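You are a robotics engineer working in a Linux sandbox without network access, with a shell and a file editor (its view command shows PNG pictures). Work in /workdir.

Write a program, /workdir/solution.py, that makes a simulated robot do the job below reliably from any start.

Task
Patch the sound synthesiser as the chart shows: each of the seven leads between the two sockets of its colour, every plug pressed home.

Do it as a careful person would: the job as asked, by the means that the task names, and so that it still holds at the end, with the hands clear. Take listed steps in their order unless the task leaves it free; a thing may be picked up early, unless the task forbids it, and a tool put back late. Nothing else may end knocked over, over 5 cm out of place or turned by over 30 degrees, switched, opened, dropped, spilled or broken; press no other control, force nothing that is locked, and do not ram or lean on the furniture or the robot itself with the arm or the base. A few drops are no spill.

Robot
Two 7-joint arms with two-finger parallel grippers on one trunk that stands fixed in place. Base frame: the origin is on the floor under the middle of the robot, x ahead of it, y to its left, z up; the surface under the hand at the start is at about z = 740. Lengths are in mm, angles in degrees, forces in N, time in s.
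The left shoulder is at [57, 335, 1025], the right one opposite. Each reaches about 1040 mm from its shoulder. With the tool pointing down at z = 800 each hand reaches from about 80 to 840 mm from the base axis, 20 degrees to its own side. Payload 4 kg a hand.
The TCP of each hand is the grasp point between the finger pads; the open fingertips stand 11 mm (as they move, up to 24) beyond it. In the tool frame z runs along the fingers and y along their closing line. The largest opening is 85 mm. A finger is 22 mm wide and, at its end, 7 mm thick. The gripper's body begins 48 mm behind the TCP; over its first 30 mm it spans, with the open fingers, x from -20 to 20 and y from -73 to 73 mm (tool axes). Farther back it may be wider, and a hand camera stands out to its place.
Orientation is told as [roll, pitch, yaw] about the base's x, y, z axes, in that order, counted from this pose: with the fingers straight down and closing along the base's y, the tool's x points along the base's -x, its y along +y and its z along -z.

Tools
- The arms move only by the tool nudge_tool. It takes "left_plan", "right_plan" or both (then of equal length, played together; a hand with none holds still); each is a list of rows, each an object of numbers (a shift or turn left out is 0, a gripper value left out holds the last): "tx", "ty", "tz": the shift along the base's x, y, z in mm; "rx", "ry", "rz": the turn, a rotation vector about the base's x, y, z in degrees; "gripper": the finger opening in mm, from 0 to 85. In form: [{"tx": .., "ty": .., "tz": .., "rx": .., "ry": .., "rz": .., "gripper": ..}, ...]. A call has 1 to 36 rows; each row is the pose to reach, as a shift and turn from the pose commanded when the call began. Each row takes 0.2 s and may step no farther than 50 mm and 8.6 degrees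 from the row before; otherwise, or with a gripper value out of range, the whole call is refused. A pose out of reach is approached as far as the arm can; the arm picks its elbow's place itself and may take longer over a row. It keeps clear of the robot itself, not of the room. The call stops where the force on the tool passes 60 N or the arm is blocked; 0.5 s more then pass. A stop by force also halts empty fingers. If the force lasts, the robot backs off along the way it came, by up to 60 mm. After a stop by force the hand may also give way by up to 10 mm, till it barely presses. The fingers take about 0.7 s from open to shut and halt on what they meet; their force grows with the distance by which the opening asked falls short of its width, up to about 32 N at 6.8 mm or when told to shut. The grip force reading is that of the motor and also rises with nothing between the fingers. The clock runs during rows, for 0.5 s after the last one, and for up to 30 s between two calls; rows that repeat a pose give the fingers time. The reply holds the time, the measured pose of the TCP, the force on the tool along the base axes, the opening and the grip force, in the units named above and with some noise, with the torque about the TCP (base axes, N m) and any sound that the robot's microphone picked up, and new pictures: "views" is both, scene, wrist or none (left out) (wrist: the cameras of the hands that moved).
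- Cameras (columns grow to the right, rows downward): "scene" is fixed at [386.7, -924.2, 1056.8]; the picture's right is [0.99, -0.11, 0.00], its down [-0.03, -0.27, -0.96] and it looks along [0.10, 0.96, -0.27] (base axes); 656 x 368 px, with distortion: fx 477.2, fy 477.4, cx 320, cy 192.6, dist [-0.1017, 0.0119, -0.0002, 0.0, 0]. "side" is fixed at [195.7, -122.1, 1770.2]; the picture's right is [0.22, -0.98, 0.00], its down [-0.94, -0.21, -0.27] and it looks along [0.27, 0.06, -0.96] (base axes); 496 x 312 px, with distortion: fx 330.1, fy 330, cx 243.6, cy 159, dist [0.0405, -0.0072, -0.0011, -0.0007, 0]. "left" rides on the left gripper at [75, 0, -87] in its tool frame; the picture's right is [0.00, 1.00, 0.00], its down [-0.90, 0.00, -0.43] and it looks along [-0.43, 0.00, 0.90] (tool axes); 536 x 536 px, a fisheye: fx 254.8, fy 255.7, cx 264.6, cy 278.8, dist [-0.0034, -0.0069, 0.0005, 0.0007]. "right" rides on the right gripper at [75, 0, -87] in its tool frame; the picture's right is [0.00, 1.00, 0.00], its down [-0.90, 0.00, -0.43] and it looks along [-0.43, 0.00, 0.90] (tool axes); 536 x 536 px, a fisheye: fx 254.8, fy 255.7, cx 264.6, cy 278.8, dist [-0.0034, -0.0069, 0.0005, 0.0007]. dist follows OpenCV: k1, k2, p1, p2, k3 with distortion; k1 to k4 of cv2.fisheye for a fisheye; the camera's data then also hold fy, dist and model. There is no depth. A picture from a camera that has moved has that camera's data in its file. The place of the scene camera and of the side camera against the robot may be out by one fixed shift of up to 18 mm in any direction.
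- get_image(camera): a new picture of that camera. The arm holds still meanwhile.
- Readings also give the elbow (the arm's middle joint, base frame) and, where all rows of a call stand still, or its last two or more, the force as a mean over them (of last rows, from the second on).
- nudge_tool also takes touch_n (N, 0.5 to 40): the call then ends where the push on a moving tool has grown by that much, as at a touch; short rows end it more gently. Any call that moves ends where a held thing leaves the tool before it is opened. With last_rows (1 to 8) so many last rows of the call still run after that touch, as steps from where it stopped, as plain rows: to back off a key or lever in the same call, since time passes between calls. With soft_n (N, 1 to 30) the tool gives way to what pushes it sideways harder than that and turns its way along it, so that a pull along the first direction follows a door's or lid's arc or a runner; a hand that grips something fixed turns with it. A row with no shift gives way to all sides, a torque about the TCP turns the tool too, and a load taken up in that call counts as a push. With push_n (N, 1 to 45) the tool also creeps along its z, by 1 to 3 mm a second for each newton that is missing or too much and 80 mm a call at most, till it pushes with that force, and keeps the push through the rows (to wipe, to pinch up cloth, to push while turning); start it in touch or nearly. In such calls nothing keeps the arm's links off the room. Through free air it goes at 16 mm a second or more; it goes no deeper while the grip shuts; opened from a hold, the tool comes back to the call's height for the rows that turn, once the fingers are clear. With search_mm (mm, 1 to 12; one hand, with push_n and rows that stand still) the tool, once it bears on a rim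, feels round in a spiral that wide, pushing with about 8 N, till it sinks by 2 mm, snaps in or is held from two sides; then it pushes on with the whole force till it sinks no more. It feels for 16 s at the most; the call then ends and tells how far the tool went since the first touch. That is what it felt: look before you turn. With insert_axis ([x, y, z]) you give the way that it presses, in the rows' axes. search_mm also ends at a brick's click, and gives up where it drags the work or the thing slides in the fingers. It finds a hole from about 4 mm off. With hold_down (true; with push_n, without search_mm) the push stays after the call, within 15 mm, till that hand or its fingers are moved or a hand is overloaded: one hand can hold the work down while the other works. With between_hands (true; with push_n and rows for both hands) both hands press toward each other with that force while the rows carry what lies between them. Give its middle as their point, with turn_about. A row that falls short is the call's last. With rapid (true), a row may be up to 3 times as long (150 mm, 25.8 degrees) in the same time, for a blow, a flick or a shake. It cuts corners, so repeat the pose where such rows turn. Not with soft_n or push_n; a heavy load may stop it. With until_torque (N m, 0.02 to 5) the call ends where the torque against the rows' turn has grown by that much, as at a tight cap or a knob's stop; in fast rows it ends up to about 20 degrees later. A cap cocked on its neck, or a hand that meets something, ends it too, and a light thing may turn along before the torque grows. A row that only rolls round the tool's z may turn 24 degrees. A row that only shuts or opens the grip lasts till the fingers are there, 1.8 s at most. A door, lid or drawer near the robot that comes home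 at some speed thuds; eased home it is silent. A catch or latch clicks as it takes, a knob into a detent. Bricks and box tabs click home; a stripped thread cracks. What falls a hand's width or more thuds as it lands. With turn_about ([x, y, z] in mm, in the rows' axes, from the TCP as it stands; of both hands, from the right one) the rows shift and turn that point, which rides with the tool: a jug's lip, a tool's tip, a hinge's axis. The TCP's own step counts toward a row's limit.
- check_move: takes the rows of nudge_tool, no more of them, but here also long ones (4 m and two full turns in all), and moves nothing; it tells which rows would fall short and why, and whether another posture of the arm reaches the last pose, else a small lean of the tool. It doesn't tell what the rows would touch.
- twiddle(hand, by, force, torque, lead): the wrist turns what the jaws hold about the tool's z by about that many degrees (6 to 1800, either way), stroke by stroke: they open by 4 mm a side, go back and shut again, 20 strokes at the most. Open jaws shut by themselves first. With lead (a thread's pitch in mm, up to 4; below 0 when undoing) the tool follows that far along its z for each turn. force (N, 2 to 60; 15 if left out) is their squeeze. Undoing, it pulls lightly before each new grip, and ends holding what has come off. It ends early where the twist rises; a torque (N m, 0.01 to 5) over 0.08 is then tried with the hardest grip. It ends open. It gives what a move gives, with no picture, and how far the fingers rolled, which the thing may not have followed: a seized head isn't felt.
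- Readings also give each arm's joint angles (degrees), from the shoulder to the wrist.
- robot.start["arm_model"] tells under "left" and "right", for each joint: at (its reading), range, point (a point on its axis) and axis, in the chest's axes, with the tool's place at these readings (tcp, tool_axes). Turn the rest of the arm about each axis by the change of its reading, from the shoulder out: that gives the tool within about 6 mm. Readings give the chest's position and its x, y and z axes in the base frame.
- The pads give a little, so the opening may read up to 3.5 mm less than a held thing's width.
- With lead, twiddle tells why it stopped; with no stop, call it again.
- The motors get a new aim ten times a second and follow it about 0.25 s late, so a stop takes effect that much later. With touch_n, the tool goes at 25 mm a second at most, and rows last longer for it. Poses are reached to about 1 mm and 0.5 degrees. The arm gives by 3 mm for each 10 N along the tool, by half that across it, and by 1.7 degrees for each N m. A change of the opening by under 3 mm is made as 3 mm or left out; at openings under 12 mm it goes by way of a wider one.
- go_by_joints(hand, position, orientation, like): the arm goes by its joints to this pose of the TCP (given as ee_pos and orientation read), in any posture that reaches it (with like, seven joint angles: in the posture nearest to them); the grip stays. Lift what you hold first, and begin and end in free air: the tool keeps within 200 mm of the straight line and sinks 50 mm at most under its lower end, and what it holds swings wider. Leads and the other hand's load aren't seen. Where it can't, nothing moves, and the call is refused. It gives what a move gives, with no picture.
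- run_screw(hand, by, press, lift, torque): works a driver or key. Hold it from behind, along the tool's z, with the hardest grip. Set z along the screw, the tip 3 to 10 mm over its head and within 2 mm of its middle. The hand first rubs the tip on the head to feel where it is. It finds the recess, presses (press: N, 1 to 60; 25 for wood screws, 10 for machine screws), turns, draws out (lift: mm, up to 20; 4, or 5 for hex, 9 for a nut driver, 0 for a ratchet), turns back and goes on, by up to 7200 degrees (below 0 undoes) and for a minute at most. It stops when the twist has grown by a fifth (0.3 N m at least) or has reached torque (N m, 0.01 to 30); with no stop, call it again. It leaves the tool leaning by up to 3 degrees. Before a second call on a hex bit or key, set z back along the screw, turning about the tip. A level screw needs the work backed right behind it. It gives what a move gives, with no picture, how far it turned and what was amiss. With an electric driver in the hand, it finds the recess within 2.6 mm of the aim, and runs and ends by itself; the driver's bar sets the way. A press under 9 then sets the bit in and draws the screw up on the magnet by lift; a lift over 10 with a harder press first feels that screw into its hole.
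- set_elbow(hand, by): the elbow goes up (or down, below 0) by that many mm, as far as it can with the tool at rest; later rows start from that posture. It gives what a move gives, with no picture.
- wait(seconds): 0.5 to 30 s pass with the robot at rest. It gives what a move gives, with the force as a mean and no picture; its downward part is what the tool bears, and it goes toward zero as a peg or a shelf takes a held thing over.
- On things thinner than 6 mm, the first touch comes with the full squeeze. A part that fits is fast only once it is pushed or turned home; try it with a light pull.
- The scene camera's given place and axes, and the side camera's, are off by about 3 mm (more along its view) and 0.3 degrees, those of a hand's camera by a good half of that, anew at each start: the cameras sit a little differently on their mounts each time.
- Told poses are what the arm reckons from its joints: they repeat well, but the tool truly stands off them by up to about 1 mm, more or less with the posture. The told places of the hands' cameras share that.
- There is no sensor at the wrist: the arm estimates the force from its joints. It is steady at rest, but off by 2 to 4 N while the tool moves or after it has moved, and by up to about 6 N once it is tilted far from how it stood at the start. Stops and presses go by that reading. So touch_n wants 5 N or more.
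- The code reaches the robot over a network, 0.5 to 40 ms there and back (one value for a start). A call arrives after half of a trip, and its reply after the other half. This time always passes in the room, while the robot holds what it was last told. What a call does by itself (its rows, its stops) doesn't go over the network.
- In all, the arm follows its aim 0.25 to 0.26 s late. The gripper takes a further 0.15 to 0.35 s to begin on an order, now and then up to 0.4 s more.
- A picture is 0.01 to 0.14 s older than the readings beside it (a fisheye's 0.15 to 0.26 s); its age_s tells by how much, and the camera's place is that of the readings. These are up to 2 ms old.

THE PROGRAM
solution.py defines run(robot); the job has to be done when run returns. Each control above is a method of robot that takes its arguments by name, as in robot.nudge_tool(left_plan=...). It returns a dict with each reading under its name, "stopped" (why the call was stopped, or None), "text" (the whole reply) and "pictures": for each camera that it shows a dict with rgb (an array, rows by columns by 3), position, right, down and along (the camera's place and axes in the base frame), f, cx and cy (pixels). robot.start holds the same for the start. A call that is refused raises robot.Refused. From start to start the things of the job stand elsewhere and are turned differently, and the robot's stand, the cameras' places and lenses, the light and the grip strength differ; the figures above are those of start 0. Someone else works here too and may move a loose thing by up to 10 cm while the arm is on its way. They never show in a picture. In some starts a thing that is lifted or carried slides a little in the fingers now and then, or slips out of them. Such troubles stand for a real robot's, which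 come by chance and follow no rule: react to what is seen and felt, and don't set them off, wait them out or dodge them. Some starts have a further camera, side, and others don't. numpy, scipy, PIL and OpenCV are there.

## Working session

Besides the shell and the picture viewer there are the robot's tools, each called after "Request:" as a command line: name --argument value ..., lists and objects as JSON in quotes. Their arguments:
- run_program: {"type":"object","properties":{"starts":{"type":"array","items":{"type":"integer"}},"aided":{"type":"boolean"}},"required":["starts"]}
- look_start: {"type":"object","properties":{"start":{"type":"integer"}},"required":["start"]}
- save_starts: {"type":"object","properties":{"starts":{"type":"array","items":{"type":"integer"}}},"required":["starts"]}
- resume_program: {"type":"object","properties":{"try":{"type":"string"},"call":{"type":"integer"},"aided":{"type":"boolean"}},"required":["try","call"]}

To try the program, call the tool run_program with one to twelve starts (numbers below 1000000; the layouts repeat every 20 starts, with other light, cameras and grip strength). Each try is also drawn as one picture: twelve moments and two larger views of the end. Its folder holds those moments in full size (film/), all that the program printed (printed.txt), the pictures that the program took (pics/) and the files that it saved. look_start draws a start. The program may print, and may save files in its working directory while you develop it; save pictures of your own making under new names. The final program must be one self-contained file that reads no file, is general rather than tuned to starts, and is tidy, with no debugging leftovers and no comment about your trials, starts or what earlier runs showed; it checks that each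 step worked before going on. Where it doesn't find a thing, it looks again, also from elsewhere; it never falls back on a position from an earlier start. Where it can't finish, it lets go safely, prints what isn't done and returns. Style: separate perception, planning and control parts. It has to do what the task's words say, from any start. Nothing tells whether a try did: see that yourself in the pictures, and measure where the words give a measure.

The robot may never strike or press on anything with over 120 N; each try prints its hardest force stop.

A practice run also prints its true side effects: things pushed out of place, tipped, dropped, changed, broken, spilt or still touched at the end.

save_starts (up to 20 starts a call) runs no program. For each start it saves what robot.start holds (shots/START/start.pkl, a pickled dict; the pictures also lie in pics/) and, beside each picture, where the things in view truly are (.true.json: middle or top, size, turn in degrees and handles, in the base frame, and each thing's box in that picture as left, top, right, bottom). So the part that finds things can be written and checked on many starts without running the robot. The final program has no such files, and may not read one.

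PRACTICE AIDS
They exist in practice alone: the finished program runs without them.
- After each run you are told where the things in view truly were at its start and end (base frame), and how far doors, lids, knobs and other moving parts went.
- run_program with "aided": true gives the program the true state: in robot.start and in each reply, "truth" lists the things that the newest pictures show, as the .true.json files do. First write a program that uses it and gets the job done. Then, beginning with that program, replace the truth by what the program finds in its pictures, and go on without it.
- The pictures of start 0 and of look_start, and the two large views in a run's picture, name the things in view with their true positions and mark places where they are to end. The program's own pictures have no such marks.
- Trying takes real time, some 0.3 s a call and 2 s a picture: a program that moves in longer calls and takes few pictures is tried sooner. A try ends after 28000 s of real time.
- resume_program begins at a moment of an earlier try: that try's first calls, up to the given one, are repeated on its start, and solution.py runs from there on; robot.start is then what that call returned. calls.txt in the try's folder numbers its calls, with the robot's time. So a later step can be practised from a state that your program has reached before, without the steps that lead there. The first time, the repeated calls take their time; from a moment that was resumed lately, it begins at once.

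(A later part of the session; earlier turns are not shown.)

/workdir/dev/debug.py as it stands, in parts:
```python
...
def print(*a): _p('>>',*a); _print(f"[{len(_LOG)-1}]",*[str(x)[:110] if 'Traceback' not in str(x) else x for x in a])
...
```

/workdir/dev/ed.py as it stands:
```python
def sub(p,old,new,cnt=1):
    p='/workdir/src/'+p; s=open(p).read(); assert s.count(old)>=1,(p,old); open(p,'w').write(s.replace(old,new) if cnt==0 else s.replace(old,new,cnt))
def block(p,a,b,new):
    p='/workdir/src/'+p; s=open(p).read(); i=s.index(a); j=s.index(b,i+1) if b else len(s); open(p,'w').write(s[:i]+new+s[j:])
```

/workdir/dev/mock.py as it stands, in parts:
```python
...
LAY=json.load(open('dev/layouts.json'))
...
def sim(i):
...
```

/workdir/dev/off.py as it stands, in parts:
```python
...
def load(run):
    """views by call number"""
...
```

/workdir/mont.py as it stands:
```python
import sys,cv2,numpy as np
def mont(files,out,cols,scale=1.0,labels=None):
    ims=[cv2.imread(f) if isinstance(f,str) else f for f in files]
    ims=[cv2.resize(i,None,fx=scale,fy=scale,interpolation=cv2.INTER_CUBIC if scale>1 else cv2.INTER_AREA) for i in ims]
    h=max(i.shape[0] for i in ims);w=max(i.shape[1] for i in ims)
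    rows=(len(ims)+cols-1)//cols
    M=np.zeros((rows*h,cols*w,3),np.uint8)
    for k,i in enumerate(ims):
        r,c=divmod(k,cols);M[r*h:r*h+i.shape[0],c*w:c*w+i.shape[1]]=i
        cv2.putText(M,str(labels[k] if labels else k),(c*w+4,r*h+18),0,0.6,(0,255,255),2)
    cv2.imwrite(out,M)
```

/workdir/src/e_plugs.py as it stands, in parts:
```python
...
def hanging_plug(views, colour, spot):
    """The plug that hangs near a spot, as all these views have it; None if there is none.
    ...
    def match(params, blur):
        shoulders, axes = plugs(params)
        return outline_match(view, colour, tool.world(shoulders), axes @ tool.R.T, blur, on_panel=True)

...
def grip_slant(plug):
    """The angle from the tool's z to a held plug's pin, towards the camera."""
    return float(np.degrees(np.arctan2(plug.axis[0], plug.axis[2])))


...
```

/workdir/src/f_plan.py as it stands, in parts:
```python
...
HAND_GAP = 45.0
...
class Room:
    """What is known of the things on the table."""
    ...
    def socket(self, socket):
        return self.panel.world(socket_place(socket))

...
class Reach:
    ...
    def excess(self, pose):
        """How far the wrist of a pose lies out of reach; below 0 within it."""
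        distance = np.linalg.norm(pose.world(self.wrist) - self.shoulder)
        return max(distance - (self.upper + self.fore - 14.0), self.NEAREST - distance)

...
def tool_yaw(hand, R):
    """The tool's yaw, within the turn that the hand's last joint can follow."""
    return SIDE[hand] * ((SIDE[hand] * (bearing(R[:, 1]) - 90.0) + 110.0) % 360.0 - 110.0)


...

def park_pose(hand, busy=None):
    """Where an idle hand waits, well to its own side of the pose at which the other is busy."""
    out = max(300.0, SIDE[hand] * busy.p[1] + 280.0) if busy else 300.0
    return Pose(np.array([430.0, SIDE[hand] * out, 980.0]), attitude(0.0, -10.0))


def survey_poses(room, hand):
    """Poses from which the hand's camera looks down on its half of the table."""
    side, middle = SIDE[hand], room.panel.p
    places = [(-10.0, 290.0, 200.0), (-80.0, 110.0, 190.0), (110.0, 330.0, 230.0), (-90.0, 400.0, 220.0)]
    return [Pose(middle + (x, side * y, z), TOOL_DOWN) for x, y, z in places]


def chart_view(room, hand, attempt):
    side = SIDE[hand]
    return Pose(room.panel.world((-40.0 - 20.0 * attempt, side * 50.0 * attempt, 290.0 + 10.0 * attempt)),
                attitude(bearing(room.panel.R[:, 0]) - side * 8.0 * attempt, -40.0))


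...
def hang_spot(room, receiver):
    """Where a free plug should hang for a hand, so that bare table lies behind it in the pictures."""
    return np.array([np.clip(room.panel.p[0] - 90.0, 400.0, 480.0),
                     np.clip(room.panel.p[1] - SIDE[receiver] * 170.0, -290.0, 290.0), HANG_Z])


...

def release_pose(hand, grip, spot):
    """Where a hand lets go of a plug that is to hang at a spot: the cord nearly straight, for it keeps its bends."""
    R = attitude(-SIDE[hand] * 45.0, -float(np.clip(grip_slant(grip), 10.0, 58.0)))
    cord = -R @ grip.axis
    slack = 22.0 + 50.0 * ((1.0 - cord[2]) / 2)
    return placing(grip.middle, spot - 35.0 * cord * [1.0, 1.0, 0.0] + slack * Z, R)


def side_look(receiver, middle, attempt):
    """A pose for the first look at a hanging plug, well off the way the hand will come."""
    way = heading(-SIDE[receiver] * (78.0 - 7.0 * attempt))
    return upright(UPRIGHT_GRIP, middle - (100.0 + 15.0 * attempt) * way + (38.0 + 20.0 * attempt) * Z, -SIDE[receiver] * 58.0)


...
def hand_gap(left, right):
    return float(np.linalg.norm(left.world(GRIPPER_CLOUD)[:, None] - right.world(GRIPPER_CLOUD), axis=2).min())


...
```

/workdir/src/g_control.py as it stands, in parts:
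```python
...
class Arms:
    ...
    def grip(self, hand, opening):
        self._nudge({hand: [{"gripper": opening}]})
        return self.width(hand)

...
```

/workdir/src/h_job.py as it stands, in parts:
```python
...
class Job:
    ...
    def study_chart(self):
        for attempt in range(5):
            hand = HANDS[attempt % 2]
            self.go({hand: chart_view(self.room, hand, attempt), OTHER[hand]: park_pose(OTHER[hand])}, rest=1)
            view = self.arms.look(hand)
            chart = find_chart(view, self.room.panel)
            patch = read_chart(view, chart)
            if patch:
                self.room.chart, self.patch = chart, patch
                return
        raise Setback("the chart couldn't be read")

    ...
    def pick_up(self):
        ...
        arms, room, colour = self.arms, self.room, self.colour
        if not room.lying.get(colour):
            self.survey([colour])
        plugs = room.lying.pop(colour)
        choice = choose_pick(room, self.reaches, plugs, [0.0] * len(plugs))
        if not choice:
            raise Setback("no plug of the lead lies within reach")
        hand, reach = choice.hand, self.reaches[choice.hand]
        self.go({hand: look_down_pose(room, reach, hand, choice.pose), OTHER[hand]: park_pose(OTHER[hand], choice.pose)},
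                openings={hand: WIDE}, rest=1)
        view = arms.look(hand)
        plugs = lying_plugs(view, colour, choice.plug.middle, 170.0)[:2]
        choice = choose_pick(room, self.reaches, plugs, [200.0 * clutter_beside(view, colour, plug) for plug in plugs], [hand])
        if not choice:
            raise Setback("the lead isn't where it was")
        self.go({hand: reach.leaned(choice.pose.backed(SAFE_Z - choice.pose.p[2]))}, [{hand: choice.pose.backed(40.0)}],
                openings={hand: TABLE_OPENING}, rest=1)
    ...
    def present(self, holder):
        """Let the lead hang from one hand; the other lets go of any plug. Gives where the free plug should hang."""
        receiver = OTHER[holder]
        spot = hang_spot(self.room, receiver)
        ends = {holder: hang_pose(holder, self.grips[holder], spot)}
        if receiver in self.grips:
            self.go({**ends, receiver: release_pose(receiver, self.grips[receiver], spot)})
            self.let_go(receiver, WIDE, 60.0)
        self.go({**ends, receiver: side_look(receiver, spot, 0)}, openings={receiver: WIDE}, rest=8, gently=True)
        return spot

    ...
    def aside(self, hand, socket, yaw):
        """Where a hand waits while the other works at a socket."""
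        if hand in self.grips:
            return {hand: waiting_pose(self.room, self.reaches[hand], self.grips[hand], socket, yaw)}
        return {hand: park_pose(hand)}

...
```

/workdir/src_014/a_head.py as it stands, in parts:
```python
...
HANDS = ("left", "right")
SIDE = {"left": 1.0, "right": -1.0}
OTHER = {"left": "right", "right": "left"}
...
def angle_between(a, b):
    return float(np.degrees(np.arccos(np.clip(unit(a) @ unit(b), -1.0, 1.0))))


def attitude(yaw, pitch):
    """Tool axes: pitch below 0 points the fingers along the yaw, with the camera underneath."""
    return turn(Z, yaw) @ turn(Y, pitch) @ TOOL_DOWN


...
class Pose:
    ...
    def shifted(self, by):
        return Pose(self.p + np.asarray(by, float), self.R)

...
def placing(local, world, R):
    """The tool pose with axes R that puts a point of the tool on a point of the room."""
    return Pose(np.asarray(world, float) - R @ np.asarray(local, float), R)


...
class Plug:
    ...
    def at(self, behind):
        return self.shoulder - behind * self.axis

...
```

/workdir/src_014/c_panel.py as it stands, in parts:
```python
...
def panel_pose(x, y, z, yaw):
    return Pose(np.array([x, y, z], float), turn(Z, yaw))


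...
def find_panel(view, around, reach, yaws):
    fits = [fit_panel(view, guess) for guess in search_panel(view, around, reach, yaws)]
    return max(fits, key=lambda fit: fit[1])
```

```bash
cd /workdir && cat dev/mock.py dev/off.py dev/ed.py mk.sh sh.py; ls; ls runs 2>/dev/null | tail; ls tries 2>/dev/null | tail
```

```text
exec(open('dev/off.py').read())
import collections
np.set_printoptions(precision=0)
LAY=json.load(open('dev/layouts.json'))
PATCH={'red': [(0, 0), (1, 0)], 'yellow': [(1, 1), (2, 0)], 'orange': [(2, 1), (3, 0)], 'blue': [(0, 1), (3, 1)], 'purple': [(3, 2), (4, 0)], 'green': [(1, 2), (4, 1)], 'white': [(4, 2), (5, 0)]}
class Mock:
    class Refused(Exception): pass
    def __init__(s,i):
        s.start=pickle.load(open(f'shots/{i}/start.pkl','rb')); s.i=i
        s.R={h:Reach(h,s.start['arm_model'][h],np.array(s.start['chest position'])) for h in HANDS}
        s.q={h:np.radians(s.start[h+'_joint angles']) for h in HANDS}; s.w=dict.fromkeys(HANDS,85.); s.t=0; s.notes=[]; s.where=''; s.n=0; s.gbj=[]; s.cmd={h:tpose(s.start,h) for h in HANDS}
        s.mingap=(1e9,'')
    def state(s):
        o=dict(stopped=None,time=s.t)
        for h in HANDS:
            T=s.cmd[h]; o[h+'_ee_pos']=T.p.tolist(); o[h+'_orientation']=Rotation.from_matrix(T.R@TOOL_DOWN.T).as_euler('xyz',degrees=True).tolist()
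            o[h+'_joint angles']=np.degrees(s.q[h]).tolist(); o[h+'_width']=s.w[h]; o[h+'_contact_force']=[0,0,0]
        return o
    def links(s,h):
        T,P,A=s.R[h]._chain(s.q[h]); f=np.linspace(0,1,7)[:,None]
        return np.r_[P[1]+f*(P[3]-P[1]),P[3]+f*(P[5]-P[3]),P[5]+f*(T.world(-130*Z)-P[5])]
    def nudge_tool(s,**k):
        s.n+=1; st=dict(s.cmd); N=0
        hs=[h for h in HANDS if h+'_plan' in k]; N=len(k[hs[0]+'_plan'])
        for j in range(N):
            for h in hs:
                r=k[h+'_plan'][j]
                T=Pose(st[h].p+[r.get(a,0) for a in('tx','ty','tz')],Rotation.from_rotvec([r.get(a,0) for a in('rx','ry','rz')],degrees=True).as_matrix()@st[h].R)
                d,a=s.cmd[h].gap(T); assert d<50 and a<8.6,(d,a)
                s.q[h],e=s.R[h]._solve(s.q[h],T); s.cmd[h]=T
                if e>0.03: s.notes.append(f'{s.where} {h} short {e:.2f} {T.p} {np.degrees(s.q[h])}'); s.cmd[h]=s.R[h]._chain(s.q[h])[0]
                if 'gripper' in r: s.w[h]=r['gripper'] or 11.2
                c=s.job.room.clearance(T) if s.job.room.panel else 99
                if c<(-1 if s.where.startswith(('plug_in','pick_up')) else 5): s.notes.append(f'{s.where} {h} clearance {c:.0f} {T.p}')
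            g=min(np.linalg.norm(s.links('left')[:,None]-s.links('right'),axis=2).min()-100,hand_gap(**s.cmd))
            if g<s.mingap[0]: s.mingap=(g,s.where)
        s.t+=0.2*N+0.5
        return s.state()
    def wait(s,seconds):
        s.t+=seconds; return s.state()
    def go_by_joints(s,hand,position,orientation,like):
        q,e=s.R[hand]._solve(np.radians(like),s.cmd[hand]); s.t+=2
        dev=max(s.R[hand]._chain(s.q[hand]+f*(q-s.q[hand]))[0].gap(s.cmd[hand])[0] for f in (.25,.5,.75))
        s.gbj.append(f"{s.where}:{hand[0]}:{dev:.0f}"); s.q[hand]=q
        if e>0.02: s.notes.append(f'{s.where} gbj fails')
        return s.state()
def lay(L,c):
    for x in L['plugs'][c]:
        if c in('purple','white'): yield Plug(np.array(x[:3]),np.array(x[3:]),1.); continue
        a=np.cross(Z,x[3:]); centre=np.array(x[:3])-10*np.array(x[3:]); y=L['plugs'][c][0][1]-L['panel'][1]
        if abs(y)>130 and a[1]*y>0: a=-a
        yield Plug(centre+10*a,a,1.)
def sim(i):
    L=LAY[str(i)]; m=Mock(i); job=Job(m); m.job=job; g=globals()
    job.room.panel=panel_pose(*L['panel']); ch=chart_pose(*L['chart']) if i!=9 else chart_pose(*job.room.panel.world((171,-87,-45)),-10,27)
    class V: position=np.zeros(3)
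    Arms.look=lambda s,h:V
    g['find_chart']=lambda *a:ch; g['read_chart']=lambda *a:PATCH
    g['lying_plugs']=lambda v,c,around,reach,least=0:[p for p in lay(L,c) if reach>300 or np.linalg.norm(p.middle-around)<reach]
    g['clutter_beside']=lambda *a:0
    g['hanging_plug']=lambda v,c,around:Plug(around+([-5,5,-16] if len(v)==1 else [0,0,-13]),-Z,1.); g['swing']=lambda *a:0.
    g['held_plug']=lambda o,c,gs,other=None:Plug(gs.shoulder,gs.axis,1.)
    g['standing_plug']=lambda *a:(0,1.)
    Job.panel_in=lambda s,v:s.room.panel
    Job.enter=lambda s,h,so,yaw:s.arms.move([{h:upright(s.grips[h],s.room.socket(so),yaw)}]) or True
    Arms.press=lambda s,h,f,search=None:(s.pose(h),True)
    for n in 'study_chart survey pick_up hand_over put_down plug_in unplug inspect finish'.split():
        def mk(n,f):
            def w(*a):
                m.where=n+'/'+(job.colour or '')[:3]; return f(*a)
            return w
        setattr(job,n,mk(n,getattr(job,n)))
    job.find_synthesiser=lambda:None
    try: job.do(); job.finish()
    except Setback as e: print('STOP',e)
    seen=collections.OrderedDict()
    for n in m.notes: seen.setdefault(' '.join(n.split()[:3]),n)
    print(i,f't {m.t:.0f} calls {m.n} seated {len(job.room.seated)} gap {m.mingap[0]:.0f} {m.mingap[1]} gbj',*m.gbj)
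    for n in list(seen.values())[:6]: print('    ',n)
if __name__=='__main__':
    for i in map(int,sys.argv[1:]): sim(i)
import pickle,glob,json,time,sys,os
sys.path.insert(0,'/workdir')
from mont import mont
for _f in sorted(glob.glob('/workdir/src/*.py')): exec(compile(open(_f).read(),_f,'exec'))
np.set_printoptions(precision=2,suppress=True,linewidth=200)
def tpose(o,h): return Pose(np.array(o[h+'_ee_pos'],float),Rotation.from_euler('xyz',o[h+'_orientation'],degrees=True).as_matrix()@TOOL_DOWN)
def startview(i,h,mount=CAMERA_IN_TOOL):
    s=pickle.load(open(f'/workdir/shots/{i}/start.pkl','rb')); return View(s['pictures'][h],tpose(s,h),s[h+'_width'],mount)
def logviews(run):
    log=pickle.load(open(glob.glob(f'/workdir/runs/{run}*')[0]+'/log.pkl','rb')); last=None; out=[]
    for n,k,o in log:
        if 'left_ee_pos' in o: last=o
        for h,p in o.get('pictures',{}).items():
            if np.ndim(p['rgb'])<3: p['rgb']=cv2.imdecode(p['rgb'],1)
            if h in HANDS and last: out.append((h,p,tpose(last,h),last[h+'_width'],last))
    return out
def bgr(v,g=1): return np.ascontiguousarray(np.clip((v.rgb/255)**g*255,0,255).astype(np.uint8)[...,::-1])
def dots(im,uv,s=1,col=(0,0,255),r=1):
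    for u in np.reshape(uv,(-1,2)): cv2.circle(im,tuple(int(a) for a in np.round(((u+.5)*s-.5)*8)),r*8,col,-1,cv2.LINE_AA,3)
def runviews(run):
    d=glob.glob(f'/workdir/runs/{run}*')[0]; i=int(d.split('start')[-1])
    M={}; L=logviews(run)
    for h in HANDS:
        f=[x for x in L if x[0]==h and x[4].get('arm_model')]
        if f: M[h]=camera_mount([View(*f[0][1:4])]); continue
        if os.path.exists(f'/workdir/shots/{i}/start.pkl'): M[h]=camera_mount([startview(i,h)])
    return [(h,View(p,T,w,M[h]),o) for h,p,T,w,o in L]
def truths(i):
    T={}
    for f in glob.glob(f'/workdir/shots/{i}/pics/*.true.json'):
        for t in json.load(open(f))['things']:
            T.setdefault(t['name'],{})[tuple(t['centre'])]=t
    return {k:list(v.values()) for k,v in T.items()}
def zoom(v,pt,half=60,s=4,g=1):
    c=np.round(v.project(pt)).astype(int); im=cv2.copyMakeBorder(bgr(v,g),half,half,half,half,0)
    c=np.clip(c,0,535)
    return cv2.resize(im[c[1]:c[1]+2*half,c[0]:c[0]+2*half],None,fx=s,fy=s,interpolation=cv2.INTER_CUBIC),c-half
def load(run):
    """views by call number"""
    d=glob.glob(f'/workdir/runs/{run}*')[0] if '_' not in run else f'/workdir/runs/{run}'
    log=pickle.load(open(d+'/log.pkl','rb')); st=log[0][2]; M={}
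    dec=lambda p:{**p,'rgb':cv2.imdecode(p['rgb'],1) if np.ndim(p['rgb'])<3 else p['rgb']}
    for h in HANDS: M[h]=camera_mount([View(dec(st['pictures'][h]),tpose(st,h),st[h+'_width'])])
    def view(i):
        n,k,o=log[i]; h=k['camera']; last=[x[2] for x in log[:i] if 'left_ee_pos' in x[2]][-1]
        v=View(dec(o['pictures'][h]),tpose(last,h),last[h+'_width'],M[h]); v.hand=h; v.truth=o.get('truth'); return v
    return log,view
def sheet(run,calls,name='v/a.png',cols=3,scale=0.8,g=0.7):
    log,view=load(run); ims=[]
    for i in calls:
        if log[i][0]!='get_image': continue
        v=view(i); im=cv2.resize(bgr(v,g),None,fx=scale,fy=scale,interpolation=cv2.INTER_AREA); cv2.putText(im,f'{i} {v.hand[0]}',(4,18),0,.6,(0,255,255),1); ims.append(im)
    while len(ims)%cols: ims.append(0*ims[0])
    cv2.imwrite(name,np.vstack([np.hstack(ims[k:k+cols]) for k in range(0,len(ims),cols)]))
def sub(p,old,new,cnt=1):
    p='/workdir/src/'+p; s=open(p).read(); assert s.count(old)>=1,(p,old); open(p,'w').write(s.replace(old,new) if cnt==0 else s.replace(old,new,cnt))
def block(p,a,b,new):
    p='/workdir/src/'+p; s=open(p).read(); i=s.index(a); j=s.index(b,i+1) if b else len(s); open(p,'w').write(s[:i]+new+s[j:])
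#!/bin/bash
cd /workdir; cat src/*.py > solution.py
for f in "$@"; do cat dev/$f.py >> solution.py; done
python3 -c "import solution" && python3 -m pyflakes solution.py 2>/dev/null | head
import sys
exec(open('/workdir/dev/off.py').read())
calls=[]
for a in sys.argv[2:]:
    calls+=list(range(int(a.split('-')[0]),int(a.split('-')[-1])+1))
sheet(sys.argv[1],calls)
dev
lg.py
mk.sh
mont.py
pics
pv.py
runs
sh.py
shots
solution.py
src
src_014
start0
t.py
t2.py
v
012_start5
012_start7
013_start1
013_start2
013_start5
013_start7
014_start0
014_start12
014_start5
014_start7
```

```bash
cd /workdir && cat > /tmp/e.py <<'EOF'
exec(open('/workdir/dev/ed.py').read())
block('f_plan.py','def release_pose(','def side_look(','''def release_pose(reach, grip, spot):
    """Where a hand lets go of a plug that is to hang at a spot: the cord nearly straight, for it keeps its bends."""
    for pitch, swing in itertools.product((58.0, 48.0, 38.0), (45.0, 58.0, 70.0)):
        R = attitude(-reach.side * swing, -float(np.clip(grip_slant(grip), 10.0, pitch)))
        cord = -R @ grip.axis
        slack = 22.0 + 50.0 * ((1.0 - cord[2]) / 2)
        pose = placing(grip.middle, spot - 35.0 * cord * [1.0, 1.0, 0.0] + slack * Z, R)
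        if reach.excess(pose) < -5.0:
            break
    return pose


''')
sub('h_job.py','release_pose(receiver, self.grips[receiver], spot)','release_pose(self.reaches[receiver], self.grips[receiver], spot)')
EOF
python3 /tmp/e.py; (python3 dev/mock.py 0 1 2 3 4 5 6 7 8 9 > /tmp/m1.txt 2>&1 &  python3 dev/mock.py 10 11 12 13 14 15 16 17 18 19 > /tmp/m2.txt 2>&1; wait); cut -c1-200 /tmp/m1.txt /tmp/m2.txt
```

```text
0 t 360 calls 183 seated 14 gap 75 hand_over/pur gbj hand_over/red:l:3 hand_over/ora:l:3 hand_over/pur:l:3
1 t 377 calls 189 seated 14 gap 70 plug_in/gre gbj survey/:l:16 hand_over/yel:r:8 hand_over/ora:l:3 hand_over/blu:r:3 hand_over/pur:l:3 plug_in/gre:r:1 pick_up/whi:r:16 hand_over/whi:r:2 plug_in/whi:r
2 t 369 calls 185 seated 14 gap -12 hand_over/yel gbj study_chart/:l:224 study_chart/:r:12 hand_over/red:l:0 hand_over/ora:l:0 hand_over/pur:l:0 hand_over/gre:l:0
3 t 383 calls 188 seated 14 gap 60 study_chart/ gbj hand_over/red:l:7 hand_over/red:l:3 plug_in/yel:l:21 hand_over/ora:r:0 hand_over/pur:l:1 hand_over/gre:l:3 hand_over/whi:r:0
4 t 380 calls 189 seated 14 gap 75 hand_over/whi gbj study_chart/:r:13 hand_over/red:l:10 hand_over/red:l:1 hand_over/yel:r:4 hand_over/ora:l:1 hand_over/ora:l:1 hand_over/blu:r:1 hand_over/pur:l:5 ha
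5 t 383 calls 192 seated 14 gap 71 plug_in/pur gbj study_chart/:r:107 hand_over/red:l:9 hand_over/red:r:10 hand_over/red:l:6 hand_over/ora:r:2 plug_in/ora:r:3 plug_in/blu:r:3 plug_in/blu:l:29 hand_ove
6 t 366 calls 186 seated 14 gap 37 plug_in/pur gbj hand_over/red:r:51 hand_over/red:l:5 hand_over/ora:l:4 hand_over/pur:l:5 pick_up/whi:l:29
7 t 376 calls 188 seated 14 gap 75 hand_over/whi gbj study_chart/:l:108 study_chart/:r:18 plug_in/red:l:5 hand_over/yel:r:2 hand_over/ora:l:2 hand_over/pur:l:3 hand_over/gre:l:2 hand_over/gre:r:15 han
8 t 384 calls 191 seated 14 gap 75 hand_over/pur gbj study_chart/:r:5 hand_over/red:l:7 hand_over/red:l:1 plug_in/red:l:2 hand_over/yel:r:5 hand_over/ora:l:1 hand_over/ora:l:1 hand_over/blu:r:1 hand_o
9 t 380 calls 189 seated 14 gap 60 plug_in/pur gbj hand_over/red:l:9 hand_over/red:r:15 hand_over/red:l:3 hand_over/ora:r:1 plug_in/blu:l:5 hand_over/pur:l:5 hand_over/whi:r:1
10 t 374 calls 188 seated 14 gap 75 hand_over/yel gbj hand_over/red:l:11 hand_over/red:r:8 plug_in/red:l:7 hand_over/yel:r:2 hand_over/ora:r:9 hand_over/gre:l:5 plug_in/gre:r:8
11 t 372 calls 187 seated 14 gap 75 hand_over/yel gbj study_chart/:r:6 hand_over/red:l:8 hand_over/red:l:4 hand_over/yel:r:1 hand_over/ora:l:2 hand_over/blu:r:1 hand_over/pur:l:3 hand_over/gre:l:3
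12 t 392 calls 194 seated 14 gap 70 plug_in/blu gbj study_chart/:l:11 study_chart/:r:11 hand_over/yel:r:6 hand_over/blu:r:0 plug_in/blu:r:2 plug_in/blu:l:6 hand_over/pur:l:4 pick_up/gre:l:7 hand_over/
13 t 382 calls 191 seated 14 gap 69 plug_in/pur gbj hand_over/red:l:9 hand_over/red:r:12 hand_over/red:l:3 plug_in/yel:r:1 hand_over/ora:l:5 hand_over/pur:l:2 hand_over/gre:l:2 hand_over/whi:r:21 hand
14 t 372 calls 186 seated 14 gap 75 hand_over/yel gbj hand_over/red:r:57 hand_over/red:l:2 plug_in/yel:l:20 hand_over/ora:l:0 plug_in/blu:l:25 pick_up/whi:l:23
15 t 380 calls 190 seated 14 gap 75 hand_over/whi gbj study_chart/:r:20 plug_in/red:l:4 hand_over/yel:r:1 hand_over/ora:l:3 hand_over/blu:r:1 hand_over/gre:l:9 hand_over/whi:r:2 hand_over/whi:r:1 plug
16 t 369 calls 185 seated 14 gap 75 hand_over/pur gbj hand_over/red:l:4 hand_over/yel:r:2 plug_in/ora:l:17 hand_over/pur:r:24 hand_over/gre:l:3 hand_over/whi:r:2
17 t 371 calls 186 seated 14 gap 75 hand_over/pur gbj study_chart/:l:95 study_chart/:r:13 hand_over/yel:r:2 hand_over/blu:r:2 hand_over/whi:r:2
18 t 365 calls 184 seated 14 gap 70 plug_in/pur gbj study_chart/:r:99 hand_over/red:l:2 plug_in/yel:l:17 hand_over/pur:l:1 hand_over/gre:l:1
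19 t 368 calls 186 seated 14 gap 39 plug_in/pur gbj study_chart/:r:93 hand_over/red:l:6 hand_over/ora:l:7 hand_over/pur:l:6 pick_up/whi:l:26
```

```bash
cd /workdir && cat > /tmp/g.py <<'EOF'
import sys
src=open('dev/mock.py').read().replace("if __name__=='__main__':","if 0:").replace("if g<s.mingap[0]:","if g<45: print(s.where,s.n,j,round(g),round(hand_gap(**s.cmd)),*[(s.cmd[h].p,round(tool_yaw(h,s.cmd[h].R))) for h in HANDS])\n            if g<s.mingap[0]:")
exec(src)
for i in (2,6): sim(i)
print(LAY['2']['panel'],LAY['2']['plugs']['yellow'])
EOF
python3 /tmp/g.py | cut -c1-170
```

```text
hand_over/yel 41 14 31 31 (array([ 454.,  137., 1116.]), -46) (array([503.,  42., 993.]), 46)
hand_over/yel 41 15 22 22 (array([ 453.,  143., 1131.]), -48) (array([503.,  76., 977.]), 46)
hand_over/yel 41 16 8 8 (array([ 452.,  150., 1147.]), -49) (array([502., 110., 961.]), 45)
hand_over/yel 41 17 -7 8 (array([ 450.,  157., 1162.]), -50) (array([501., 143., 945.]), 45)
hand_over/yel 42 0 -7 8 (array([ 450.,  157., 1162.]), -50) (array([501., 143., 945.]), 45)
hand_over/yel 43 0 -12 5 (array([ 450.,  157., 1162.]), -50) (array([499., 141., 965.]), 45)
hand_over/yel 43 1 -12 8 (array([ 450.,  157., 1162.]), -50) (array([496., 138., 984.]), 45)
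hand_over/yel 43 2 -12 8 (array([ 450.,  157., 1162.]), -50) (array([ 494.,  136., 1004.]), 45)
hand_over/yel 43 3 -12 8 (array([ 450.,  157., 1162.]), -50) (array([ 494.,  136., 1004.]), 45)
hand_over/yel 44 0 -1 5 (array([ 450.,  161., 1162.]), -50) (array([ 493.,  129., 1002.]), 45)
hand_over/yel 44 1 13 13 (array([ 450.,  168., 1162.]), -50) (array([491., 115., 999.]), 46)
hand_over/yel 44 2 36 36 (array([ 450.,  179., 1162.]), -50) (array([487.,  93., 994.]), 47)
2 t 369 calls 185 seated 14 gap -12 hand_over/yel gbj study_chart/:l:224 study_chart/:r:12 hand_over/red:l:0 hand_over/ora:l:0 hand_over/pur:l:0 hand_over/gre:l:0
study_chart/ 1 5 42 43 (array([ 547., -164., 1075.]), -2) (array([ 430., -300.,  980.]), 0)
study_chart/ 1 6 42 43 (array([ 547., -164., 1075.]), -2) (array([ 430., -300.,  980.]), 0)
plug_in/pur 130 4 37 37 (array([ 542., -187.,  900.]), -20) (array([ 430., -300.,  980.]), 0)
plug_in/pur 130 5 37 37 (array([ 542., -187.,  869.]), -20) (array([ 430., -300.,  980.]), 0)
pick_up/gre 134 0 41 41 (array([ 515., -178.,  900.]), -20) (array([ 430., -300.,  980.]), 0)
6 t 366 calls 186 seated 14 gap 37 plug_in/pur gbj hand_over/red:r:51 hand_over/red:l:5 hand_over/ora:l:4 hand_over/pur:l:5 pick_up/whi:l:29
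[606.0745058307705, -48.17770912974481, 785.0, 1.34816] [[446.25629935214766, -169.75048945656135, 746.0, -0.9743700647852351, 0.2249510543438652, 0.0], [487.29704273724,
```

```bash
cd /workdir && cat > /tmp/e.py <<'EOF'
exec(open('/workdir/dev/ed.py').read())
block('f_plan.py','def release_pose(','def side_look(','''def release_pose(reach, grip, spot, holder):
    """Where a hand lets go of a plug that is to hang at a spot: the cord nearly straight, for it keeps its bends."""
    for pitch, swing in itertools.product((58.0, 48.0, 38.0), (45.0, 58.0, 70.0)):
        R = attitude(-reach.side * swing, -float(np.clip(grip_slant(grip), 20.0, pitch)))
        cord = -R @ grip.axis
        slack = 22.0 + 50.0 * ((1.0 - cord[2]) / 2)
        pose = placing(grip.middle, spot - 35.0 * cord * [1.0, 1.0, 0.0] + slack * Z, R)
        if reach.excess(pose) < -5.0:
            break
    while hand_gap(pose, holder) < HAND_GAP + 15.0:
        pose = pose.shifted((0.0, reach.side * 10.0, 1.0))
    return pose


''')
block('f_plan.py','def park_pose(','def survey_poses(','''def park_pose(hand, busy=np.zeros(3)):
    """Where an idle hand waits, well to its own side of the place at which the other is busy."""
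    return Pose(np.array([430.0, SIDE[hand] * max(300.0, SIDE[hand] * busy[1] + 260.0), 980.0]), attitude(0.0, -10.0))


''')
sub('h_job.py','release_pose(self.reaches[receiver], self.grips[receiver], spot)','release_pose(self.reaches[receiver], self.grips[receiver], spot, ends[holder])')
sub('h_job.py','park_pose(OTHER[hand], choice.pose)','park_pose(OTHER[hand], choice.pose.p)')
sub('h_job.py','return {hand: park_pose(hand)}','return {hand: park_pose(hand, self.room.socket(socket))}')
sub('h_job.py','chart_view(self.room, hand, attempt), OTHER[hand]: park_pose(OTHER[hand])}','chart_view(self.room, hand, attempt), OTHER[hand]: park_pose(OTHER[hand], self.room.panel.p)}')
EOF
python3 /tmp/e.py; (python3 dev/mock.py 0 1 2 3 4 5 6 7 8 9 > /tmp/m1.txt 2>&1 &  python3 dev/mock.py 10 11 12 13 14 15 16 17 18 19 > /tmp/m2.txt 2>&1; wait); cat /tmp/m1.txt /tmp/m2.txt | sed 's/gbj.*//' | cut -c1-200
```

```text
0 t 360 calls 183 seated 14 gap 75 hand_over/pur 
1 t 375 calls 188 seated 14 gap 70 plug_in/gre 
2 t 369 calls 185 seated 14 gap 56 hand_over/yel 
3 t 380 calls 187 seated 14 gap 75 hand_over/pur 
4 t 380 calls 189 seated 14 gap 75 hand_over/whi 
5 t 383 calls 192 seated 14 gap 75 hand_over/pur 
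6 t 367 calls 186 seated 14 gap 75 hand_over/yel 
7 t 376 calls 188 seated 14 gap 75 hand_over/whi 
8 t 384 calls 191 seated 14 gap 75 hand_over/pur 
9 t 381 calls 189 seated 14 gap 75 hand_over/whi 
10 t 374 calls 188 seated 14 gap 75 hand_over/yel 
11 t 380 calls 190 seated 14 gap 75 hand_over/yel 
12 t 392 calls 194 seated 14 gap 70 plug_in/blu 
13 t 383 calls 191 seated 14 gap 70 plug_in/gre 
14 t 373 calls 186 seated 14 gap 75 hand_over/yel 
15 t 380 calls 190 seated 14 gap 75 hand_over/whi 
16 t 369 calls 185 seated 14 gap 75 hand_over/pur 
17 t 371 calls 186 seated 14 gap 75 hand_over/pur 
18 t 365 calls 184 seated 14 gap 75 hand_over/whi 
19 t 369 calls 186 seated 14 gap 75 hand_over/pur 
```

```bash
cd /workdir && cat > /tmp/h.py <<'EOF'
exec(open('/workdir/dev/off.py').read())
log,view=load('014_start0')
def tr(v,c,pt):
    t=[x for x in (v.truth or []) if x['name']==c+' plug']
    if not t: return None
    x=min(t,key=lambda x:np.linalg.norm(np.array(x['centre'])-pt)); return pt-np.array(x['centre']),x['tilt']
import re
lines=open('/workdir/runs/014_start0/trace.txt').read().split('\n')
for l in lines:
    m=re.match(r'\[(\d+)',l)
    if m and (int(m[1])<55 or 530<int(m[1])<546 or 595<int(m[1])<612): print(l[:170])
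EOF
python3 /tmp/h.py
```

```text
[2|5]    read_chart {'red': [(0, 0), (1, 0)], 'yellow': [(1, 1), (2, 0)], 'orange': [(2, 1), (3, 0)], 'blue': [(0, 1), (3, 1)], 'purple': [(3, 2), (4, 0)], 'green': [(1, 
[2|5] survey ['red', 'yellow', 'orange', 'blue', 'purple', 'green', 'white']
[5|8] pick_up red
[12|19]    close_on left w 11.2 f 31.8 [14.2  0.  18.8] 90 at [703.8 208.2 745.5]
[13|22] hand_over red left
[15|28]    hanging_plug 1 1.03 off [  9.6  -0.8 -22.6] tilt 4 err [ 6.5 10.9 -6.6] tilt 4/137
[17|30]    hanging_plug 2 0.94 off [-4.1 -6.6 -8.2] tilt 5 err [-2.3 -1.7 -0.9] tilt 5/138
[17|30]    air_grasp gap 125 rpy [  6. -36.  26.]
[19|34]    close_on right w 11.2 f 31.2 [ 9.7  0.  32.5] 35 at [476.8  92.  875.1]
[19|34] hand_over red right
[21|40]    take_posture right [ 10  46 -62 111  97  46  81]
[26|51]    hanging_plug 1 0.67 off [-14.1 -67.  -52.4] tilt 36 err [ 21.3 -73.8 -41.3] tilt 31/-104
[28|53]    hanging_plug None
[28|53] >> red lead: the hanging plug doesn't keep still
[28|53] hand_over red right
[30|57]    hanging_plug 1 0.68 off [-13.7 -68.4 -52.6] tilt 37 err [ 20.7 -73.9 -41.5] tilt 31/-104
[32|59]    hanging_plug None
[32|59] >> red lead: the hanging plug doesn't keep still
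[32|59] hand_over red right
[34|63]    hanging_plug 1 0.69 off [-12.8 -60.8 -50.3] tilt 36 err [ 19.1 -67.1 -37.2] tilt 31/-105
[36|65]    hanging_plug None
[36|65] >> red lead: the hanging plug doesn't keep still
[36|65] hand_over red right
[38|70]    hanging_plug 1 0.64 off [ 28.1 -69.7 -34.1] tilt 29 err [ 51.4 -76.9 -20.4] tilt 31/-105
[40|72]    hanging_plug 2 0.85 off [-52.   65.9   6.7] tilt 32 err [ 1.1 -0.2 -1.6] tilt 31/-105
[40|72]    air_grasp gap 94 rpy [-26. -14. -23.]
[42|76]    close_on left w 10.4 f 32.0 [ 9.6 -0.  32.8] 35 at [ 447.6 -236.7  874.9]
[42|76] plug_in red left (0, 0)
[44|79]    held_plug 1 0.58 [ 9.6 -0.  32.8] 35.2 -> [ 3.4  0.  24. ] 34.7 tilt 0.5 err [ 12.   -4.2 -17.7] tilt 15/175
[44|79] >> red lead: the plug has shifted in the fingers
[44|79] hand_over red right
[49|90]    hanging_plug 1 0.70 off [ -6.3 -60.2 -52.4] tilt 33 err [ 19.6 -60.9 -34. ] tilt 30/-116
[51|92]    hanging_plug 2 0.82 off [-26.   58.1  23. ] tilt 32 err [ 0.2 -0.7 -0.1] tilt 30/-116
[51|92]    air_grasp gap 85 rpy [-24. -11. -25.]
[535|820]    hanging_plug 1 0.69 off [ -3.8  74.6 -34.2] tilt 47 err [ 24.1  73.2 -33.4] tilt 54/-4
[537|822]    hanging_plug None
[537|822] >> green lead: the hanging plug doesn't keep still
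[537|822] hand_over green left
[539|826]    hanging_plug 1 0.67 off [  4.8  80.5 -41.3] tilt 37 err [ 28.5  90.1 -40.3] tilt 54/-7
[541|828]    hanging_plug None
[541|828] >> green lead: the hanging plug doesn't keep still
[541|828] hand_over green left
[543|832]    hanging_plug 1 0.69 off [  0.3  60.5 -34.8] tilt 45 err [ 26.3  71.  -34.8] tilt 54/-7
[545|834]    hanging_plug 2 0.72 off [-36.1 -70.6  26.6] tilt 54 err [-0.  -0.1 -0.1] tilt 54/-7
[545|834]    air_grasp gap 93 rpy [ 25. -10.  49.]
[600|919]    hanging_plug 1 0.70 off [-15.1 -30.1 -25.2] tilt 10 
[602|922]    hanging_plug 2 0.65 off [ 44.2  17.2 -89.9] tilt 51 
[602|922]    air_grasp gap 179 rpy [ 27. -23.  25.]
[606|930] >> white lead: the right fingers shut to 0.0 mm, not on a plug
[606|930] hand_over white left
[608|934]    hanging_plug 1 0.64 off [-22.5  58.3  -7.3] tilt 21 
[610|936]    hanging_plug 2 0.76 off [  0.5 -55.2 -28. ] tilt 9 
[610|936]    air_grasp gap 65 rpy [  4. -26.  28.]
```

```bash
cd /workdir && cat > /tmp/h.py <<'EOF'
exec(open('/workdir/dev/off.py').read())
import re
def tr(v,c,pt):
    t=[x for x in (v.truth or []) if x['name']==c+' plug']
    if not t: return ''
    x=min(t,key=lambda x:np.linalg.norm(np.array(x['centre'])-pt)); return f"{pt-np.array(x['centre'])} {x['tilt']}"
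for run in sys.argv[1:]:
    log,view=load(run)
    lines=open(f'/workdir/runs/{run}/trace.txt').read().split('\n')
    room=Room(); room.panel=find_panel(view(2),(520,-50),220,np.arange(-40,41,2.5))[0]
    P=LAYP=json.load(open('/workdir/dev/layouts.json'))[str(int(run.split('start')[1])%20)]['panel']; room.panel=panel_pose(*P)
    c=None; first=None; n=0
    for l in lines:
        m=re.match(r'\[(\d+)\|\d+\] hand_over (\w+) (\w+)',l)
        if m: c=m[2]; rec=OTHER[m[3]]; first=None; continue
        m=re.match(r'\[(\d+)\|\d+\] +hanging_plug',l)
        if not m: continue
        i=int(m[1]); v=view(i); spot=hang_spot(room,rec)-[0,0,875-890]
        t=time.time()
        if first is None:
            first=v; p=hanging_plug([v],c,spot); print(i,c,'1',p and f"{p.score:.2f} {angle_between(p.axis,-Z):.0f} {tr(v,c,p.at(10))} off {p.middle-spot}",f'{time.time()-t:.1f}s',end=' | ')
        else:
            p=hanging_plug([first,v],c,spot); print('2',p and f"{p.score:.2f} {angle_between(p.axis,-Z):.0f} {tr(v,c,p.at(10))} off {p.middle-spot}"); n+=1
            if n>28: break
EOF
grep -n "HANG_Z" src_014/f_plan.py | head -3; python3 - <<'EOF'
s=open('/tmp/h.py').read().replace("np.set","np.set").replace("import re","import re\nnp.set_printoptions(precision=0)")
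open('/tmp/h.py','w').write(s)
EOF
python3 /tmp/h.py 014_start0 | cut -c1-150
```

```text
11:SAFE_Z, HANG_Z, CARRY_Z = 900.0, 880.0, 890.0
255:                     np.clip(room.panel.p[1] - SIDE[receiver] * 170.0, -290.0, 290.0), HANG_Z])
15 red 1 0.95 16 [-2. -6.  2.] 4 off [  1. -19. -11.] 0.1s | 2 0.94 5 [-2. -2. -1.] 5 off [  6.  -9. -15.]
26 red 1 0.68 38 [-6. 19.  9.] 31 off [-36.  31.  -2.] 0.1s | 2 None
30 red 1 0.67 38 [-7. 22. 10.] 31 off [-38.  33.  -1.] 0.1s | 2 None
34 red 1 0.71 35 [-6. 17.  9.] 31 off [-33.  29.  -4.] 0.1s | 2 None
38 red 1 0.69 37 [-7. 18.  9.] 31 off [-34.  30.  -4.] 0.2s | 2 0.74 11 [-2.  0.  1.] 31 off [-27.   3. -12.]
49 red 1 0.72 32 [-6. 18. 10.] 30 off [-27.  23.  -8.] 0.1s | 2 0.82 32 [-0. -0. -0.] 30 off [-20.   4. -17.]
57 red 1 0.67 43 [ 106. -144.  -40.] 35 off [-8. -4. -4.] 0.1s | 2 None
62 red 1 0.63 39 [ 112. -166.  -49.] 33 off [  2. -22. -13.] 0.2s | 2 None
66 red 1 0.59 38 [ 112. -173.  -51.] 33 off [  3. -26. -15.] 0.2s | 2 None
70 red 1 0.68 43 [  97. -149.  -39.] 33 off [-8.  1. -3.] 0.1s | 2 None
80 red 1 0.66 41 [ 101. -153. -116.] 54 off [ -4. -11.  -7.] 0.1s | 2 None
84 red 1 0.62 40 [ 112. -168.  -50.] 33 off [  1. -23. -13.] 0.1s | 2 None
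88 red 1 0.66 40 [ 105. -157.  -43.] 33 off [ -4. -11.  -7.] 0.1s | 2 None
92 red 1 0.66 42 [  99. -156.  -42.] 33 off [-5. -7. -6.] 0.2s | 2 None
96 red 1 0.68 43 [  94. -145.  -37.] 33 off [-11.   4.  -1.] 0.2s | 2 None
100 red 1 0.64 40 [ 106. -168.  -49.] 33 off [ -0. -20. -11.] 0.1s | 2 None
104 red 1 0.60 39 [ 113. -171.  -51.] 33 off [  3. -26. -15.] 0.1s | 2 None
108 red 1 0.66 47 [  98. -138.  -36.] 33 off [-11.   6.  -1.] 0.1s | 2 None
112 red 1 0.61 29 [  72. -169.  -50.] 33 off [-33. -19. -13.] 0.1s | 2 None
116 red 1 0.67 42 [  99. -155.  -43.] 33 off [-7. -5. -6.] 0.2s | 2 None
120 red 1 0.65 43 [ 102. -159.  -45.] 33 off [ -5. -11.  -8.] 0.1s | 2 None
124 red 1 0.62 39 [ 109. -166.  -49.] 33 off [  2. -22. -12.] 0.2s | 2 None
128 red 1 0.58 37 [ 117. -178.  -53.] 33 off [  7. -35. -17.] 0.1s | 2 None
138 red 1 0.58 24 [19. 11.  9.] 32 off [  2. -22. -11.] 0.2s | 2 None
146 red 1 0.67 41 [24. -4. 18.] 31 off [-7. -4. -4.] 0.1s | 2 0.75 29 [ 0. -1.  0.] 31 off [-28.   0. -22.]
159 red 1 0.67 41 [25. -2. 16.] 31 off [-7. -5. -5.] 0.1s | 2 0.82 19 [-2. -2.  0.] 32 off [-32.  -7. -20.]
180 yellow 1 1.00 10 [-0.  2.  1.] 3 off [  7.  13. -11.] 0.1s | 2 1.04 3 [ 1. -0.  1.] 3 off [  9.  11. -11.]
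189 yellow 1 0.86 15 [ -5. -10.   5.] 15 off [  3. -26. -18.] 0.1s | 2 1.02 15 [ 0. -1. -0.] 15 off [  9. -15. -23.]
248 orange 1 0.94 16 [-2. -3.  1.] 2 off [-14.  -4. -14.] 0.1s | 2 0.88 1 [-10.  -5.  -1.] 3 off [-12.   0. -16.]
```

```bash
cd /workdir && python3 sh.py 014_start0 26 28 40 57 62 64 && grep -n "^\[5[0-9]|\|^\[6[0-4]|" runs/014_start0/trace.txt | cut -c1-150
```

```text
33:[51|92]    hanging_plug 2 0.82 off [-26.   58.1  23. ] tilt 32 err [ 0.2 -0.7 -0.1] tilt 30/-116
34:[51|92]    air_grasp gap 85 rpy [-24. -11. -25.]
35:[55|98] >> red lead: the left fingers shut to 0.0 mm, not on a plug
36:[55|98] hand_over red right
37:[57|102]    hanging_plug 1 0.65 off [ 30.  -71.6 -34. ] tilt 35 err [ 136.8 -210.1  -69.8] tilt 35/-114
38:[59|103]    hanging_plug 2 0.61 off [-31.1 -73.8 -40.8] tilt 42 err [ 118.  -119.   -69.8] tilt 21/-78
39:[59|103]    air_grasp gap 63 rpy [ -0. -23. -12.]
40:[60|106] >> red lead: the left hand fell short by 50 mm and 2 degrees
41:[60|106] hand_over red right
42:[62|111]    hanging_plug 1 0.69 off [ 25.5 -62.4 -31.2] tilt 32 err [ 128.6 -205.2  -66.7] tilt 33/-105
43:[64|113]    hanging_plug None
44:[64|113] >> red lead: the hanging plug doesn't keep still
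45:[64|113] hand_over red right
```

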